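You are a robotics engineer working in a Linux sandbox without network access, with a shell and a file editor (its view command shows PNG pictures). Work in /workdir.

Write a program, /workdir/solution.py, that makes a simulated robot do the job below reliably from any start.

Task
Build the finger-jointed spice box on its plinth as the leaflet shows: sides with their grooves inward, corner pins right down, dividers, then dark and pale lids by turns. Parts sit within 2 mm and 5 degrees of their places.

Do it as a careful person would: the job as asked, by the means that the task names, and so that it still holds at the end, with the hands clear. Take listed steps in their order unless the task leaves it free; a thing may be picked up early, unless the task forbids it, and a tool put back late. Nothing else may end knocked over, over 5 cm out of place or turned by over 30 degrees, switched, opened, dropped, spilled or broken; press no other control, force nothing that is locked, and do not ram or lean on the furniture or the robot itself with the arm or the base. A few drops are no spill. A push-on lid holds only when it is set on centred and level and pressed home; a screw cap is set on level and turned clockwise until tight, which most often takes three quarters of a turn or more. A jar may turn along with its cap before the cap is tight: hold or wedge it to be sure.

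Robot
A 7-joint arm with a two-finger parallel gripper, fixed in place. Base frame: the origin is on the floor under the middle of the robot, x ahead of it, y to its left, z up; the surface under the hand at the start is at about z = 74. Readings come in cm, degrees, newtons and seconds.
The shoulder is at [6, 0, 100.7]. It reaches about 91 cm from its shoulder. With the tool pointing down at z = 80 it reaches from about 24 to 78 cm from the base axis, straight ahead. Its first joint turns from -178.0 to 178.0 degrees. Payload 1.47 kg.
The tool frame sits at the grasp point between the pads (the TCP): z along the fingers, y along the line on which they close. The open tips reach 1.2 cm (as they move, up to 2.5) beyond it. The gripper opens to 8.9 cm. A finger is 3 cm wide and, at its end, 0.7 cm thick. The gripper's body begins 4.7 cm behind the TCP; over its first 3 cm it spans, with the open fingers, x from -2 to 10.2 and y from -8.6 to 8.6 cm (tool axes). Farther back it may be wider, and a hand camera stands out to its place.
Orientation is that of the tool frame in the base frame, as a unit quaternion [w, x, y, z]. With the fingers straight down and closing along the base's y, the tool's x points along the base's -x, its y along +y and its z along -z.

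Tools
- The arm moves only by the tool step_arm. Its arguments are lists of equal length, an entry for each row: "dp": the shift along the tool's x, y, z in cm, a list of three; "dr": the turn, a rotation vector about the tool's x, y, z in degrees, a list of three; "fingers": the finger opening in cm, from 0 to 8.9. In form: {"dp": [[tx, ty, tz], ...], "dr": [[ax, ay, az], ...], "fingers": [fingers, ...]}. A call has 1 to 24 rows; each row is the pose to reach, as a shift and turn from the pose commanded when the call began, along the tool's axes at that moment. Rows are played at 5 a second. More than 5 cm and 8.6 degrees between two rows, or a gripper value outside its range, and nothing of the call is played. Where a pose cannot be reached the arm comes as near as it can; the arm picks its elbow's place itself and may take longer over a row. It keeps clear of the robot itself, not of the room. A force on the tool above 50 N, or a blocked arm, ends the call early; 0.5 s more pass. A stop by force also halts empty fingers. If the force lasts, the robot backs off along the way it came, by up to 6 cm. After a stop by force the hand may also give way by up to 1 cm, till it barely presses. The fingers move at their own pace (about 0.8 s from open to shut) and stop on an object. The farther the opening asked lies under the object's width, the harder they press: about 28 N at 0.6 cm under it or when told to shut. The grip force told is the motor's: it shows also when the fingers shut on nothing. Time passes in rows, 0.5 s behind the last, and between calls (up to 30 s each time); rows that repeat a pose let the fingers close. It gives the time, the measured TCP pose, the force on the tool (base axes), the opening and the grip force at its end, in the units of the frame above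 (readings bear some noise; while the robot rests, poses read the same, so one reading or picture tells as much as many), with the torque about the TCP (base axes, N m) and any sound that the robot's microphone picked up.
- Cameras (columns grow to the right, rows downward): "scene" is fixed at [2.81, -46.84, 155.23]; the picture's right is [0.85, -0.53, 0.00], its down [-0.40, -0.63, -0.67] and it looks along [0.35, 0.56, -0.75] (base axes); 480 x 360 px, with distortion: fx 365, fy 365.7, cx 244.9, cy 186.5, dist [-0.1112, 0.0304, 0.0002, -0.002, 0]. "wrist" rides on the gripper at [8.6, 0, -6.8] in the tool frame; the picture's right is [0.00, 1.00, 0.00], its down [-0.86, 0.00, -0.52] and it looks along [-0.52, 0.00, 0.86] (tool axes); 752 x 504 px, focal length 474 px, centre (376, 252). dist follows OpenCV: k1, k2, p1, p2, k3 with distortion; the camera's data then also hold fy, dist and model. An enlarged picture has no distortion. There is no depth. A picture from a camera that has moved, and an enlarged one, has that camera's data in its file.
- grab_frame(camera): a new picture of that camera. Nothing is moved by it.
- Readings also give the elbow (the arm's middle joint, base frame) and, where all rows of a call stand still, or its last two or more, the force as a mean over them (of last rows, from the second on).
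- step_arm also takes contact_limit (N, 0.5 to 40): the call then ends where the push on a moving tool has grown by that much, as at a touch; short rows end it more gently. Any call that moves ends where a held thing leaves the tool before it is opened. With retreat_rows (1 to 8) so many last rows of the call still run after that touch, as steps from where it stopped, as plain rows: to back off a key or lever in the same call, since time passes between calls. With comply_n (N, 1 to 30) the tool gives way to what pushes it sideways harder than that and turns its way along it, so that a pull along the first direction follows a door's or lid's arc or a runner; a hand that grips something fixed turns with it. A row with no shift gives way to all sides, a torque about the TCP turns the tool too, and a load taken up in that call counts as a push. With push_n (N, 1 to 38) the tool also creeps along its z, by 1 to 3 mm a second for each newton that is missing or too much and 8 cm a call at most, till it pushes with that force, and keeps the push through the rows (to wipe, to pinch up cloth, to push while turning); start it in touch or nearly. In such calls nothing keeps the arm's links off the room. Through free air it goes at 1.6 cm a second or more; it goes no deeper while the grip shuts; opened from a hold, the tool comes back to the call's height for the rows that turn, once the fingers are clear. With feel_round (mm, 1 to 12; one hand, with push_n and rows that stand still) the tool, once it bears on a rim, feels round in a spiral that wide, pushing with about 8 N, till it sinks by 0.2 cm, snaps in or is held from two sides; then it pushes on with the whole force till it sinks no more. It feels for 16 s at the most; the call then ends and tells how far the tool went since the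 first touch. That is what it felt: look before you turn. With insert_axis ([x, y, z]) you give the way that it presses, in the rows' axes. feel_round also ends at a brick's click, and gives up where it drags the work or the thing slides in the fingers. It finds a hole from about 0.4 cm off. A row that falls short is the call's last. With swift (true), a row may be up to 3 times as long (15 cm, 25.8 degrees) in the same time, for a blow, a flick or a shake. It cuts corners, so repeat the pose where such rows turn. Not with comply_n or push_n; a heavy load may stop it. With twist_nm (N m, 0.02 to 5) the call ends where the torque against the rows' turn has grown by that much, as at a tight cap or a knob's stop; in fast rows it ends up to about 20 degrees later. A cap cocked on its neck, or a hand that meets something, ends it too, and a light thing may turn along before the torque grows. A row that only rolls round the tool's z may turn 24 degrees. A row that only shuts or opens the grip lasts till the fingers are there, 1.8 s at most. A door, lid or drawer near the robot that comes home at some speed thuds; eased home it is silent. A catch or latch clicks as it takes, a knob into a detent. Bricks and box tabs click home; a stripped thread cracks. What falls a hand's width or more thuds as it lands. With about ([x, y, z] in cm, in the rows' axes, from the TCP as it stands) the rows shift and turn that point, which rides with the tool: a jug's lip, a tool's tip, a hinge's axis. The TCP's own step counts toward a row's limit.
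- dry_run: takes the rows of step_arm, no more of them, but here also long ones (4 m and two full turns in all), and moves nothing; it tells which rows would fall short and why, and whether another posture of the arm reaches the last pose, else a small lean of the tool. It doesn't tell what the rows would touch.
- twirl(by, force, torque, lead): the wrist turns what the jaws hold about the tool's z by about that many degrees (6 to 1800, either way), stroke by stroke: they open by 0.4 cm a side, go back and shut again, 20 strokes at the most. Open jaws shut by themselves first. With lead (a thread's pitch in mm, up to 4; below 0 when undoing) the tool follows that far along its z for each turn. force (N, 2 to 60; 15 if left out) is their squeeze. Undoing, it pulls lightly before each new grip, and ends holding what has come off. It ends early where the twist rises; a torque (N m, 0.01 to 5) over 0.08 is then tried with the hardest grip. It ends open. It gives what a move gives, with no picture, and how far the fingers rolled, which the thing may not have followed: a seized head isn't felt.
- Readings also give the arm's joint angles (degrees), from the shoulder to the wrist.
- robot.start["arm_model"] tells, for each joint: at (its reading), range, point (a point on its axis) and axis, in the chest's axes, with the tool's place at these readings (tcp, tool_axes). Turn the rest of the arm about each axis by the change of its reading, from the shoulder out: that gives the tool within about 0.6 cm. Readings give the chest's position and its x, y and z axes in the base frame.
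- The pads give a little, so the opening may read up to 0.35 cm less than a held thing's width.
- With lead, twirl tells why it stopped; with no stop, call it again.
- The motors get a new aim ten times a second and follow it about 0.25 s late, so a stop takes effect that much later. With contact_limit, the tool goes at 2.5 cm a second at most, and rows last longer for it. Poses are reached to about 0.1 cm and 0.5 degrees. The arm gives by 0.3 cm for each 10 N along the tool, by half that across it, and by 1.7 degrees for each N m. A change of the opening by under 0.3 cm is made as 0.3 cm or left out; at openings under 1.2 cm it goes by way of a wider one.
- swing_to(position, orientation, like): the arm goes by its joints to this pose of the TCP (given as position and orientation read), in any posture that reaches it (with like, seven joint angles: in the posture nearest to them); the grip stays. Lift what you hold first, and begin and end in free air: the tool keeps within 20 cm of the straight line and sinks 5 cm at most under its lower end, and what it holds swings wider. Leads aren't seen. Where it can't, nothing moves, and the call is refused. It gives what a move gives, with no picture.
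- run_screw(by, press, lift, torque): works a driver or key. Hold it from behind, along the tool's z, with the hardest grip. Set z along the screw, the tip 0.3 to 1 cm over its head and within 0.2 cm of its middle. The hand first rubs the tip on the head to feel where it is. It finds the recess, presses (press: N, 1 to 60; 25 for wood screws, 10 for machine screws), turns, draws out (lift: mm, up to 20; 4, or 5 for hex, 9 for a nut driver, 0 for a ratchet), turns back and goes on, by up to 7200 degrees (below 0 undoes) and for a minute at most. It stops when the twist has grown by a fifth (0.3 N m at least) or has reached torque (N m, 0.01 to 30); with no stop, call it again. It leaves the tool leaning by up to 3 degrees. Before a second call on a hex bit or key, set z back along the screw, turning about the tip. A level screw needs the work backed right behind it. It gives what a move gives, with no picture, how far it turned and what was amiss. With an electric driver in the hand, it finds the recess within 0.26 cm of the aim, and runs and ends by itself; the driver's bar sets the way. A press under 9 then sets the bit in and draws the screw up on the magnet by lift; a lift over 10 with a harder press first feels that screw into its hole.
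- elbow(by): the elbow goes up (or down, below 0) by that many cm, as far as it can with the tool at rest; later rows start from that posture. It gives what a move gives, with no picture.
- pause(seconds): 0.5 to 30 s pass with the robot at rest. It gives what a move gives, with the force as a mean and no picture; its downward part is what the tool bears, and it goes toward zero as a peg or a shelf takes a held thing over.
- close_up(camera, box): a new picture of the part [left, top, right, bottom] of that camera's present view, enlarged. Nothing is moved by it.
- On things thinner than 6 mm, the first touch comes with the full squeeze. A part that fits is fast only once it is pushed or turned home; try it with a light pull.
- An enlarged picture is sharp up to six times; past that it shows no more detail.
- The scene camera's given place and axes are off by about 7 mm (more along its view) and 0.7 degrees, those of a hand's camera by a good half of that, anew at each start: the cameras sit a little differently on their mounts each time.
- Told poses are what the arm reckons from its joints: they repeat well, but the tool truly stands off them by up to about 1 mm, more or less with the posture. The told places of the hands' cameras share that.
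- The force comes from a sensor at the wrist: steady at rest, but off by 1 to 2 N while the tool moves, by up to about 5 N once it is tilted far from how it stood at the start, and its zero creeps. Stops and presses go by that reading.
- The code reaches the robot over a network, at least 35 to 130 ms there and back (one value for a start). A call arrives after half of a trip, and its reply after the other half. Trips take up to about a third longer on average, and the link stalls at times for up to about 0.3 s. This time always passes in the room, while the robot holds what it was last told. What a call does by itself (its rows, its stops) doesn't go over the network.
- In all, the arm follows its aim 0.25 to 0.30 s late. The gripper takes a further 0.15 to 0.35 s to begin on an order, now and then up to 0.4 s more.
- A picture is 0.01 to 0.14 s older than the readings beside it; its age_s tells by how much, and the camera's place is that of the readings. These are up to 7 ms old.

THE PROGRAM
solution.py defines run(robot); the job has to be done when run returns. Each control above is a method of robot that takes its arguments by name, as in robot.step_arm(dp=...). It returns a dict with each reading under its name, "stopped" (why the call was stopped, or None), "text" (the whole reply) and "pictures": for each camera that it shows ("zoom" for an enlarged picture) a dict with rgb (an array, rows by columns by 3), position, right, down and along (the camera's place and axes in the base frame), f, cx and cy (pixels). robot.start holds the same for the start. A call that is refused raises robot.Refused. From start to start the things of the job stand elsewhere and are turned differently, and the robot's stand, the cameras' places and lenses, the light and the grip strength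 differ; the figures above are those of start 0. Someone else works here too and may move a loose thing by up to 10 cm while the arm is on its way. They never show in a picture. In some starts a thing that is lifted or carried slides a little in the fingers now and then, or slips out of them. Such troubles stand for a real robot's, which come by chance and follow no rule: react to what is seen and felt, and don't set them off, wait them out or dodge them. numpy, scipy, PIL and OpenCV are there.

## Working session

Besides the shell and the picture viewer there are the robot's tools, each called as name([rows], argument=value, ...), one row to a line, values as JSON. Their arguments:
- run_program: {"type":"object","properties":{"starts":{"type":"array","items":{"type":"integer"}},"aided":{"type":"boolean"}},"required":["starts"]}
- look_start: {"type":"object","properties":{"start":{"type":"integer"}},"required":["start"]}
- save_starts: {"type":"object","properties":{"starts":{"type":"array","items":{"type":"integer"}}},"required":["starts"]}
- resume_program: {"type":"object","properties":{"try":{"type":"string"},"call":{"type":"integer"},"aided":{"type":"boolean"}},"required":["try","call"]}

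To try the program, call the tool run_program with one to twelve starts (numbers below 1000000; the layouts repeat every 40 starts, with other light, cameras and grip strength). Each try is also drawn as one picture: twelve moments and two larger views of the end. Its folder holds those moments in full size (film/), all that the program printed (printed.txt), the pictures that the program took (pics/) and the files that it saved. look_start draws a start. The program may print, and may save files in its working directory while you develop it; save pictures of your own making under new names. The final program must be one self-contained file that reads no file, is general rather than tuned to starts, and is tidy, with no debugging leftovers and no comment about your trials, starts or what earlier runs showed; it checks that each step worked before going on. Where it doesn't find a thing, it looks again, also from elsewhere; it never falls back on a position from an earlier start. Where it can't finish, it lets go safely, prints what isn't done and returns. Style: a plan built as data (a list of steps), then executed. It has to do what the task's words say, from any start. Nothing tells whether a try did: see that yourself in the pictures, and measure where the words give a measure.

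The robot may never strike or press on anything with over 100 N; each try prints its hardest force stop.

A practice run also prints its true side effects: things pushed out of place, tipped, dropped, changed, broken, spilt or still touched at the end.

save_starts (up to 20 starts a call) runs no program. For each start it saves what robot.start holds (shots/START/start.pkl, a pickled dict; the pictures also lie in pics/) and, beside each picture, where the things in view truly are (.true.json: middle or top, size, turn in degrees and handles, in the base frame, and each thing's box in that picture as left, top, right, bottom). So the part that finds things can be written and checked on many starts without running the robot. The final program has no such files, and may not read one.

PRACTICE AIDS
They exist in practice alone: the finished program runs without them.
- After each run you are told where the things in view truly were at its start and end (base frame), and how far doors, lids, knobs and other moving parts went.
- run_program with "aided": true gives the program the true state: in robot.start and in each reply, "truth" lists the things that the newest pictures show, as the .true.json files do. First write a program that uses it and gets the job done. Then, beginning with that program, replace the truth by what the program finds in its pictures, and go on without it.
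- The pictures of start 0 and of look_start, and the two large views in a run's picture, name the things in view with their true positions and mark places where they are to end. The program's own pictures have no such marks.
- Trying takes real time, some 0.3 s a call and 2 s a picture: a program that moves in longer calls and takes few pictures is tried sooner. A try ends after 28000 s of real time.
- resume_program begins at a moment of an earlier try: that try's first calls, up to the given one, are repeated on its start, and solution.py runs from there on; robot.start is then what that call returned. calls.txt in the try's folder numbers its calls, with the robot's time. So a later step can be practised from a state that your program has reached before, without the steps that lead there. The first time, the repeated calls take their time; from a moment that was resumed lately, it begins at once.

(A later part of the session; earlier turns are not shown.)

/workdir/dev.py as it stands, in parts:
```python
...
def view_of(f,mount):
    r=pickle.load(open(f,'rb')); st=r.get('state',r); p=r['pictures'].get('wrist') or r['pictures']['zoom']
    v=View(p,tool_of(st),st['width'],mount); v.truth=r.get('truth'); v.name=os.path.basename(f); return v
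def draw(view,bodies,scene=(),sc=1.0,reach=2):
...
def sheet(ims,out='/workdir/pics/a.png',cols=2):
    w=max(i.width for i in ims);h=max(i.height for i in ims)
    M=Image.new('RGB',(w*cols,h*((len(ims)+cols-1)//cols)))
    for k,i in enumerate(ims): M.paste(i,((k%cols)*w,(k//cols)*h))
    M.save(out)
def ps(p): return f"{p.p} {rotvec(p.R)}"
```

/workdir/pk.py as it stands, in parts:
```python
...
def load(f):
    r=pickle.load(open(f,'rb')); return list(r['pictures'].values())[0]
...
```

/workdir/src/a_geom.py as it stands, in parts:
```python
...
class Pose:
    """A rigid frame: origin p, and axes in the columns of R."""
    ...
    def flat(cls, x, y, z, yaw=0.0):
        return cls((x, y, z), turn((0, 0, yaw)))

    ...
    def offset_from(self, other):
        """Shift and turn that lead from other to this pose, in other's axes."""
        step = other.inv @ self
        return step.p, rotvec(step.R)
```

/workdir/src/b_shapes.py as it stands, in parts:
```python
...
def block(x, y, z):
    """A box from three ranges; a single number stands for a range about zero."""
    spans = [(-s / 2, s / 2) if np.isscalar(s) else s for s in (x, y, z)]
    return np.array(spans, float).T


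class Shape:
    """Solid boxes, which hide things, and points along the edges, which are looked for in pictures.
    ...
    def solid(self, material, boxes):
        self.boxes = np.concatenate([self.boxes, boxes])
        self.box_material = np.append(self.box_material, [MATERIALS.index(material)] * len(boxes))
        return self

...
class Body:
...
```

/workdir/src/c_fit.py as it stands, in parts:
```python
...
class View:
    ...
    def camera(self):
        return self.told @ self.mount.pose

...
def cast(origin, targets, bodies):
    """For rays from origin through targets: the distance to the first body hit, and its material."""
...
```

View /workdir/pics/a.png

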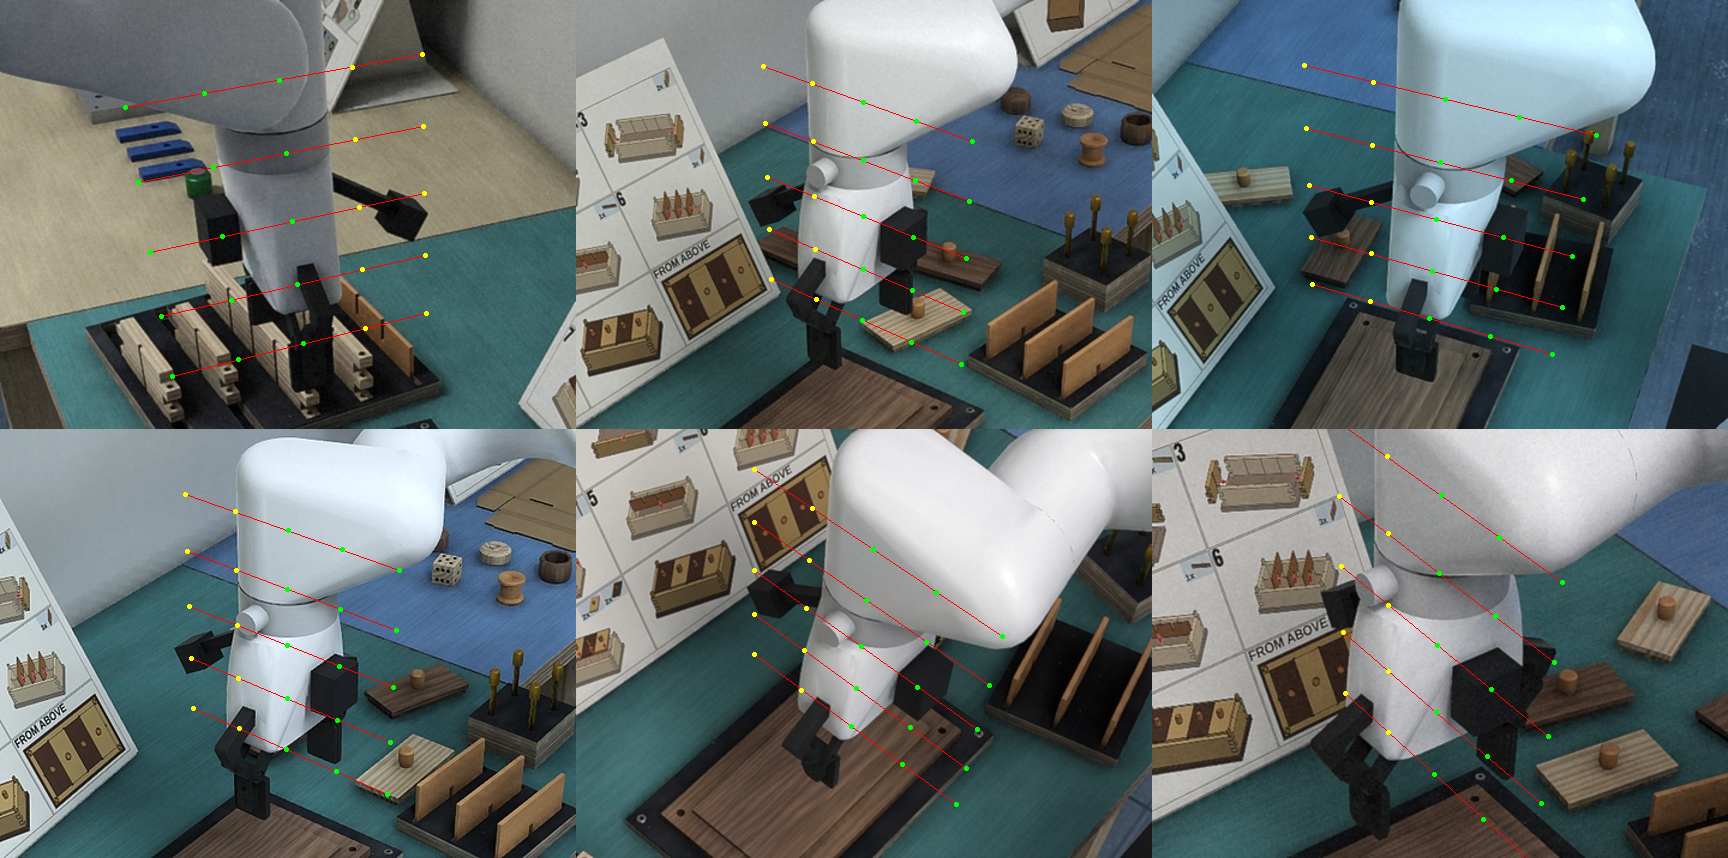

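```bash
cd /workdir && python3 - <<'E'
import pickle,numpy as np
r=pickle.load(open('runs/008_start2/rack.pkl','rb'))
for t in r['truth']: print({k:v for k,v in t.items() if k not in('box',)})
s=pickle.load(open('shots/0/start.pkl','rb'))
print(s.keys()); print(s['arm_model'])
E
cat runs/008_start2/printed.txt | cut -c1-400 | head -40
```

```text
{'name': 'long finger-jointed side', 'centre': [2.2, 68.4, 77.4], 'size': [24.3, 1.4, 6.0], 'yaw': 141.0, 'tilt': 0, 'foot_top_z': [74.4, 80.4]}
{'name': 'short finger-jointed side', 'centre': [-5.0, 59.5, 77.4], 'size': [13.2, 1.4, 6.0], 'yaw': 141.0, 'tilt': 0, 'foot_top_z': [74.4, 80.4]}
{'name': 'long finger-jointed side', 'centre': [5.8, 72.8, 77.4], 'size': [24.3, 1.4, 6.0], 'yaw': 141.0, 'tilt': 0, 'foot_top_z': [74.4, 80.4]}
{'name': 'short finger-jointed side', 'centre': [-1.4, 64.0, 77.4], 'size': [13.2, 1.4, 6.0], 'yaw': 141.0, 'tilt': 0, 'foot_top_z': [74.4, 80.4]}
{'name': 'long divider', 'centre': [9.2, 77.1, 76.7], 'size': [22.1, 0.5, 4.7], 'yaw': -39.0, 'tilt': 0, 'foot_top_z': [74.4, 79.1]}
{'name': 'cross divider', 'centre': [31.8, 21.4, 77.1], 'size': [11.0, 0.5, 5.5], 'yaw': -60.0, 'tilt': 0, 'foot_top_z': [74.4, 79.9]}
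{'name': 'cross divider', 'centre': [36.0, 23.8, 77.1], 'size': [11.0, 0.5, 5.5], 'yaw': -60.0, 'tilt': 0, 'foot_top_z': [74.4, 79.9]}
{'name': 'cross divider', 'centre': [40.2, 26.2, 77.1], 'size': [11.0, 0.5, 5.5], 'yaw': -60.0, 'tilt': 0, 'foot_top_z': [74.4, 79.9]}
{'name': 'brass corner pin', 'centre': [46.9, 15.1, 78.8], 'size': [1.1, 1.1, 8.5], 'yaw': -51.0, 'tilt': 0, 'foot_top_z': [74.6, 83.1]}
{'name': 'brass corner pin', 'centre': [50.6, 18.1, 78.8], 'size': [1.1, 1.1, 8.5], 'yaw': -51.0, 'tilt': 0, 'foot_top_z': [74.6, 83.1]}
{'name': 'brass corner pin', 'centre': [49.9, 11.3, 78.8], 'size': [1.1, 1.1, 8.5], 'yaw': -51.0, 'tilt': 0, 'foot_top_z': [74.6, 83.1]}
{'name': 'brass corner pin', 'centre': [53.6, 14.3, 78.8], 'size': [1.1, 1.1, 8.5], 'yaw': -51.0, 'tilt': 0, 'foot_top_z': [74.6, 83.1]}
{'name': 'walnut bay lid', 'centre': [52.5, 38.0, 75.6], 'size': [10.8, 5.4, 3.3], 'yaw': -52.0, 'tilt': 0, 'foot_top_z': [74.0, 77.3]}
{'name': 'pine bay lid', 'centre': [44.7, 34.1, 75.6], 'size': [10.8, 5.4, 3.3], 'yaw': -38.0, 'tilt': 0, 'foot_top_z': [74.0, 77.3]}
{'name': 'walnut bay lid', 'centre': [58.5, 25.7, 75.6], 'size': [10.8, 5.4, 3.3], 'yaw': -45.0, 'tilt': 0, 'foot_top_z': [74.0, 77.3]}
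{'name': 'pine bay lid', 'centre': [67.0, 36.5, 75.6], 'size': [10.8, 5.4, 3.3], 'yaw': 144.0, 'tilt': 0, 'foot_top_z': [74.0, 77.3]}
dict_keys(['stopped', 'text', 't', 'position', 'orientation', 'contact_force', 'wrist_torque', 'width', 'grip_force', 'joint angles', 'elbow', 'chest position', 'chest axes', 'pictures', 'arm_model'])
{'at': [-103.3, -46.16, 64.48, 122.39, 40.91, 83.76, 126.68], 'range': [[-175.0, 175.0], [-116.0, 118.0], [-175.0, 175.0], [-3.0, 181.0], [-175.0, 175.0], [-95.0, 178.0], [-175.0, 175.0]], 'point': [[6.0, 0.0, 0.0], [6.0, 0.0, 0.0], [10.86, 20.57, 20.29], [15.11, 17.95, 21.93], [39.93, -6.8, 24.03], [39.93, -6.8, 24.03], [44.48, -12.89, 14.33]], 'axis': [[0.0, 0.0, 1.0], [0.9732, -0.23, 0.0], [0.1659, 0.702, 0.6926], [0.563, 0.5092, -0.6509], [0.5948, -0.7965, -0.1086], [0.8013, 0.5983, 0.0001], [0.0001, -0.0001, -1.0]], 'slides': [False, False, False, False, False, False, False], 'tcp': [44.48, -12.89, -0.65], 'tool_axes': [[-1.0, -0.0012, -0.0001], [-0.0012, 1.0, -0.0001], [0.0001, -0.0001, -1.0]]}
go [ 16.53  43.43 112.  ] [0 0 0] err [ 0.05  0.01 -0.04] [0.11 0.   0.  ] w 8.88 0.0 F [-0.1, 0.1, -0.2] q [73.1, -5.3, 3.0, 97.8, 0.3, 87.5, -103.9] t 1.1
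swing t: 4.0
position: [42.41, -21.09, 111.87]
orientation: [0.069, 0.93, -0.25, 0.261]
contact_force: [0.0, 0.9, 0.1]
wrist_torque: [-0.09, 0.02, -0.05]
width: 8.88
grip_force: 0.1
joint angles: [-29.1, -34.6, -0.8, 135.4, -0.6, 48.0, 0.6]
elbow: [-4.79, 5.89, 127.82]
chest position: [-0.01, -0.0, 100.7]
chest axes: [[1.0, -0.0001, 0.0], [0.0001, 1.0, 0.0], [0.0, 0.0, 1.0]]
go [ 42.49 -21.07 111.84] [150 -31   0] err [-0.01  0.02 -0.01] [-0.16 -0.2   0.01] w 8.88 0.1 F [-0.1, 0.8, 0.1] q [-29.1, -34.5, -0.7, 135.3, -0.7, 48.0, 0.5] t 5.3
go [ 47.97   3.67 111.84] [185 -31   0] err [ 0.04  0.08 -0.05] [-0.3   0.21 -0.08] w 8.88 0.0 F [0.4, 0.0, 0.0] q [-7.3, -34.7, 9.7, 134.8, 8.9, 48.9, -6.7] t 7.7
go [ 38.28  27.08 111.84] [220 -31   0] err [ 0.01  0.04 -0.03] [-0.03  0.02 -0.09] w 8.88 0.0 F [0.0, 0.0, 0.2] q [13.6, -36.9, 20.2, 134.4, 19.9, 50.8, -15.2] t 10.2
go [ 16.91  40.7  111.84] [255 -31   0] err [-0.07  0.02  0.02] [ 0.   -0.19  0.19] w 8.88 0.1 F [-0.4, -0.2, -0.1] q [34.8, -40.9, 29.7, 133.5, 30.8, 54.7, -23.6] t 12.6
go [ -0.55  65.65 103.24] [225 -31   0] err [ 0.03 -0.05 -0.03] [ 0.06 -0.08 -0.23] w 8.88 0.0 F [-0.2, 0.4, 0.0] q [80.0, 26.4, 31.4, 82.1, -45.4, 65.9, 78.2] t 16.2
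go [ 21.75  48.54 112.62] [225 -36   0] err [ 0.   -0.05  0.02] [-0.09  0.15  0.  ] w 8.88 0.2 F [-0.6, 0.1, 0.3] q [61.1, -16.9, 15.1, 120.5, -19.1, 46.2, 41.6] t 18.8
go [ 44.51  26.65 112.08] [225 -31   0] err [-0.02 -0.09 -0.02] [ 0.06 -0.24  0.  ] w 8.88 0.0 F [-0.2, 0.2, 0.3] q [58.4, -26.8, -21.7, 127.5, -7.0, 46.6, -5.5] t 21.6
go [39.82 17.72 99.23] [225 -25   0] err [-0.01 -0.01  0.01] [-0.   -0.03  0.19] w 8.88 0.1 F [-0.5, 0.4, 0.4] q [51.4, -39.0, -26.0, 152.6, -13.6, 39.8, -9.3] t 23.6
{}
go [18.2  44.99 97.25] [225   0   0] err [ 0.1  -0.03 -0.01] [ 0.04 -0.11  0.13] w 8.88 0.1 F [0.0, -0.3, -0.1] q [66.6, -0.8, 8.2, 117.0, -0.1, 63.8, 29.7] t 26.9
go [18.2  44.99 97.25] [225   0   0] err [ 0.08 -0.03 -0.02] [-0.06 -0.15  0.13] w 8.88 0.0 F [0.1, -0.2, -0.1] q [66.6, -0.8, 8.2, 117.0, -0.1, 63.8, 29.7] t 28.5
    [18.13, 45.01, 97.21] [0.001, 0.924, 0.384, 0.001]
    [18.13, 45.01, 97.22] [0.001, 0.924, 0.384, 0.001]
    [18.13, 45.01, 97.22] [0.001, 0.924, 0.384, 0.001]
N [ 8.627e+00  2.000e-03 -6.651e+00] [-5.168e-01  6.000e-04  8.561e-01] [-0.0013  1.     -0.0014]
go [18.7  44.99 96.25] [225   0   0] err [-0.02  0.    0.  ] [-0.17 -0.19  0.03] w 8.88 0.0 F [-0.3, 0.2, 0.1] q [66.3, 0.0, 8.1, 117.7, -0.2, 62.3, 29.4] t 33.0
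    [18.68, 44.98, 96.25] [0.001, 0.924, 0.384, 0.001]
    [18.68, 44.99, 96.25] [0.001, 0.924, 0.384, 0.001]
    [18.68, 44.98, 96.25] [0.001, 0.924, 0.384, 0.001]
N [ 8.62  -0.019 -6.651] [-5.167e-01  4.000e-04  8.561e-01] [-0.0011  1.0001 -0.0012]
go [18.2  44.99 95.25] [225   0   0] err [ 0.01 -0.03 -0.02] [-0.06 -0.15  0.13] w 8.88 0.1 F [-0.5, 0.2, 0.6] q [66.5, 0.2, 8.4, 119.2, -0.3, 60.6, 29.9] t 37.4
    [18.2, 44.95, 95.26] [0.001, 0.924, 0.384, 0.001]
    [18.2, 44.95, 95.25] [0.001, 0.924, 0.384, 0.001]
    [18.2, 44.95, 95.25] [0.001, 0.924, 0.384, 0.001]
N [ 8.648 -0.019 -6.681] [-5.167e-01  5.000e-04  8.561e-01] [-0.0011  1.     -0.0013]
```

```bash
cd /workdir && cat >> dev.py <<'E'
KIND={'long finger-jointed side':'long side','short finger-jointed side':'short side','long divider':'long divider','cross divider':'cross divider','brass corner pin':'pin','walnut bay lid':'dark lid','pine bay lid':'pale lid'}
def bodies_of(truth):
    return [Body(KIND[t['name']],Pose.flat(t['centre'][0],t['centre'][1],t['foot_top_z'][0],t['yaw'])) for t in truth if t['name'] in KIND]
def slabs(B):
    return [Body('rack',b.pose,Shape().solid('dark',[block(30,8,(-.4,1.4)) if b.kind!='pin' else block(4,4,(-.6,3))])) for b in B if 'lid' not in b.kind]
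E
cat > t2.py <<'E'
from dev import *
import time
cols={}
ims=[]
for s in (2,11,15,16,23,30):
    mount=Body('mount',Pose(),Shape())
    V=[view_of(f'runs/008_start{s}/{n}.pkl',mount) for n in ('rack','mid','right','cross','sv2','sv1')]
    B=bodies_of(pickle.load(open(f'runs/008_start{s}/rack.pkl','rb'))['truth'])
    S=slabs(B); P0=[b.pose for b in B]
    t=time.time()
    fit({mount:(.4,.4,.4,.5,.5,.5),**{b:(.05,.05,.01,0,0,.4) for b in B}},V,S,reaches=(14,8,5,3))
    sup=fit({mount:(.4,.4,.4,.5,.5,.5),**{b:(.3,.3,.01,0,0,1) for b in B}},V,S,reaches=(3,2))
    print(s,ps(mount.pose),round(time.time()-t,1),[round(float(x),2) for x in sup.values()])
    print('   ',np.abs([np.concatenate(b.pose.offset_from(p))[[0,1,5]] for b,p in zip(B,P0)]).max(0))
    pickle.dump((mount.pose.p,mount.pose.R,[(b.kind,b.pose.p,b.pose.R) for b in B]),open(f'runs/008_start{s}/fit.pk','wb'))
    if s==11: sheet([draw(V[i],B,S,1.1) for i in range(4)])
E
python3 t2.py
```

```text
2 [-0.024  0.112 -0.467] [ 0.188 -0.352 -0.274] 9.4 [0.0, 0.96, 0.93, 0.9, 0.94, 0.95, 0.97, 0.97, 0.99, 0.61, 0.67, 0.47, 0.45, 0.94, 0.83, 0.98, 0.84]
    [0.145 0.169 0.48 ]
11 [ 0.222 -0.208  0.004] [ 0.132 -0.083 -0.231] 6.9 [0.0, 0.99, 0.97, 0.97, 0.98, 0.92, 0.97, 0.98, 0.98, 0.69, 0.79, 0.59, 0.49, 0.96, 0.84, 0.99, 0.94]
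    [0.22  0.183 0.288]
15 [-0.208  0.066 -0.002] [ 0.272 -0.377  0.178] 8.0 [0.0, 0.99, 0.97, 0.95, 0.94, 0.96, 0.98, 0.97, 1.0, 0.45, 0.48, 0.54, 0.96, 0.87, 0.96, 0.85]
    [0.112 0.192 0.64 ]
16 [-0.14  -0.036  0.281] [-0.023  0.538  0.199] 8.3 [0.0, 0.82, 0.85, 0.91, 0.9, 0.99, 0.93, 0.93, 0.95, 0.51, 0.69, 0.49, 0.57, 0.95, 0.88, 0.98, 1.0]
    [0.19  0.061 0.464]
23 [ 0.181  0.308 -0.123] [ 0.148 -0.191  0.19 ] 7.4 [0.0, 0.96, 0.94, 0.96, 0.92, 0.96, 0.96, 0.92, 0.97, 0.56, 0.83, 0.57, 0.48, 0.95, 0.9, 0.91, 0.93]
    [0.075 0.058 0.508]
30 [-0.13  -0.08  -0.389] [-0.084  0.42  -0.383] 8.6 [0.0, 0.93, 0.93, 0.96, 0.93, 0.95, 0.97, 0.96, 1.0, 0.51, 0.54, 0.42, 0.42, 0.93, 0.85, 0.96, 0.93]
    [0.166 0.102 0.408]
```

View /workdir/pics/a.png

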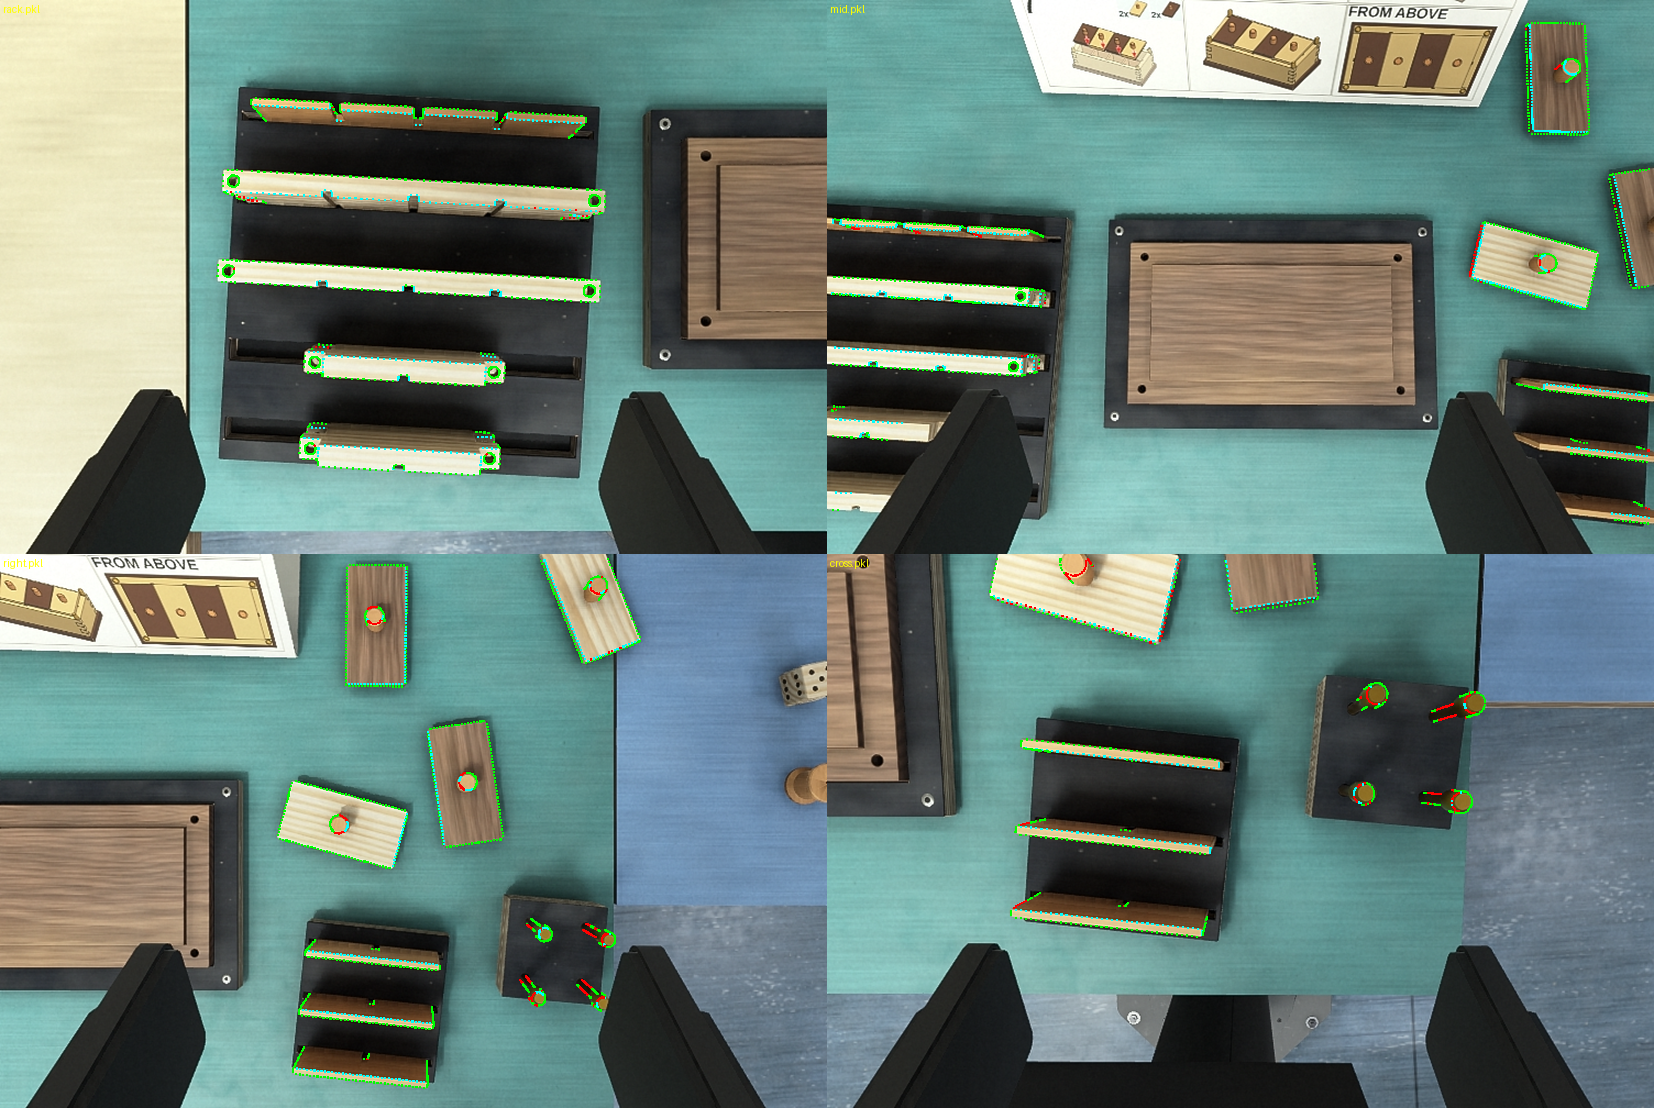

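```bash
cd /workdir && cat >> dev.py <<'E'
def fitted(s):
    p,R,L=pickle.load(open(f'runs/008_start{s}/fit.pk','rb'))
    return Body('mount',Pose(p,R),Shape()),[Body(k,Pose(a,b)) for k,a,b in L]
E
cat > t3.py <<'E'
from dev import *
import matplotlib; matplotlib.use('Agg'); import matplotlib.pyplot as plt
fig,ax=plt.subplots(2,6,figsize=(22,9))
for j,s in enumerate((2,11,15,16,23,30)):
    mount,B=fitted(s)
    for n in ('rack','right','cross'):
        v=view_of(f'runs/008_start{s}/{n}.pkl',mount)
        g=np.stack(np.meshgrid(np.arange(0,752,3),np.arange(0,504,3)),-1).reshape(-1,2)
        T=v.camera(np.column_stack([(g-v.centre)/v.f,np.ones(len(g))]))
        d,m=cast(v.camera.p,T,B+[v.hand]+[Body('rack',b.pose,Shape().solid('dark',[block(10,4,(-.4,1.4)) if b.kind!='pin' else block(3,3,(-.6,3))])) for b in B if 'lid' not in b.kind])
        c=v.smooth[g[:,1],g[:,0]]+8
        teal=(c[:,1]>1.25*c[:,0])&(c[:,2]<1.15*c[:,1])&(c[:,1]>60)
        ref=np.median(c[teal],0); print(s,n,ref-8,[ (MATERIALS[k],np.median(c[m==k],0).round()-8) for k in range(1,6) if (m==k).sum()>20])
        L=np.log(c/ref)
        for k,col in enumerate(['c','k','brown','y','orange','g','gray']):
            i=np.where(m==k)[0][::(40 if k in(0,6) else 6 if k in(1,3) else 2 if k!=5 else 1)]
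            ax[0,j].plot(L[i,0]-L[i,1],L[i,2]-L[i,1],'.',c=col,ms=2); ax[1,j].plot(L[i,0]-L[i,2],L[i,1],'.',c=col,ms=2)
    ax[0,j].axis([-.3,1.5,-1.3,.6]); ax[1,j].axis([-.5,2.4,-2,1]); ax[0,j].grid(); ax[1,j].grid()
plt.tight_layout(); plt.savefig('pics/a.png',dpi=80)
E
python3 t3.py
```

```text
Traceback (most recent call last):
  File "/workdir/t3.py", line 2, in <module>
    import matplotlib; matplotlib.use('Agg'); import matplotlib.pyplot as plt
    ^^^^^^^^^^^^^^^^^
ModuleNotFoundError: No module named 'matplotlib'
```

```bash
cd /workdir && cat > t3.py <<'E'
from dev import *
ims=[];ims2=[]
for j,s in enumerate((2,11,15,16,23,30)):
    mount,B=fitted(s)
    im=Image.new('RGB',(540,500),'white'); d1=ImageDraw.Draw(im)
    im2=Image.new('RGB',(540,500),'white'); d2=ImageDraw.Draw(im2)
    for x in np.arange(-2,2.5,.5):
        d1.line([(90+x*300,0),(90+x*300,500)],fill='#ccc'); d1.line([(0,150-x*260),(540,150-x*260)],fill='#ccc')
        d2.line([(90+x*180,0),(90+x*180,500)],fill='#ccc'); d2.line([(0,150-x*160),(540,150-x*160)],fill='#ccc')
    for n in ('rack','right','cross'):
        v=view_of(f'runs/008_start{s}/{n}.pkl',mount)
        g=np.stack(np.meshgrid(np.arange(0,752,3),np.arange(0,504,3)),-1).reshape(-1,2)
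        T=v.camera(np.column_stack([(g-v.centre)/v.f,np.ones(len(g))]))
        d,m=cast(v.camera.p,T,B+[v.hand]+[Body('rack',b.pose,Shape().solid('dark',[block(10,4,(-.4,1.4)) if b.kind!='pin' else block(3,3,(-.6,3))])) for b in B if 'lid' not in b.kind])
        c=v.smooth[g[:,1],g[:,0]]+8
        teal=(c[:,1]>1.25*c[:,0])&(c[:,2]<1.15*c[:,1])&(c[:,1]>60)
        ref=np.median(c[teal],0)
        if n=='right': print(s,n,(ref-8).round(),' '.join(f"{MATERIALS[k]}{np.median(np.log(c[m==k]/ref),0).round(2)}" for k in range(1,6) if (m==k).sum()>10))
        L=np.log(c/ref)
        for k,col in enumerate(['cyan','black','purple','#cc0','red','green','gray']):
            i=np.where(m==k)[0][::(30 if k in(0,6) else 6 if k in(1,3) else 2 if k!=5 else 1)]
            for r,g_,b in L[i]:
                d1.point((90+300*(r-g_),150-260*(b-g_)),fill=col); d2.point((90+180*(r-b),150-160*g_),fill=col)
    ims.append(im); ims2.append(im2)
sheet(ims[:3]+ims2[:3]+ims[3:],cols=3)
E
python3 t3.py
```

```text
2 right [115. 180. 183.] dark[-0.82 -1.28 -1.29] walnut[ 0.35 -0.26 -0.43] pine[0.73 0.26 0.12] beech[ 0.29 -0.38 -0.74] brass[-0.14 -0.63 -1.15]
11 right [ 99. 155. 151.] dark[-0.91 -1.32 -1.34] walnut[ 0.33 -0.27 -0.45] pine[0.74 0.26 0.11] beech[ 0.08 -0.68 -1.06] brass[-0.37 -0.84 -1.37]
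15 right [ 73. 123. 126.] dark[-0.85 -1.31 -1.31] walnut[ 0.37 -0.27 -0.44] pine[0.87 0.33 0.14] beech[ 0.22 -0.5  -0.87] brass[-0.2  -0.74 -1.33]
16 right [130. 195. 193.] dark[-0.86 -1.29 -1.3 ] walnut[ 0.32 -0.28 -0.45] pine[0.64 0.25 0.11] beech[ 0.14 -0.58 -0.97] brass[-0.26 -0.76 -1.28]
23 right [ 88. 135. 136.] dark[-0.82 -1.22 -1.2 ] walnut[ 0.37 -0.25 -0.43] pine[0.82 0.32 0.15] beech[ 0.34 -0.36 -0.74] brass[-0.11 -0.68 -1.3 ]
30 right [ 71. 106. 104.] dark[-0.87 -1.31 -1.32] walnut[ 0.34 -0.27 -0.45] pine[0.82 0.31 0.15] beech[ 0.32 -0.41 -0.79] brass[-0.19 -0.74 -1.27]
```

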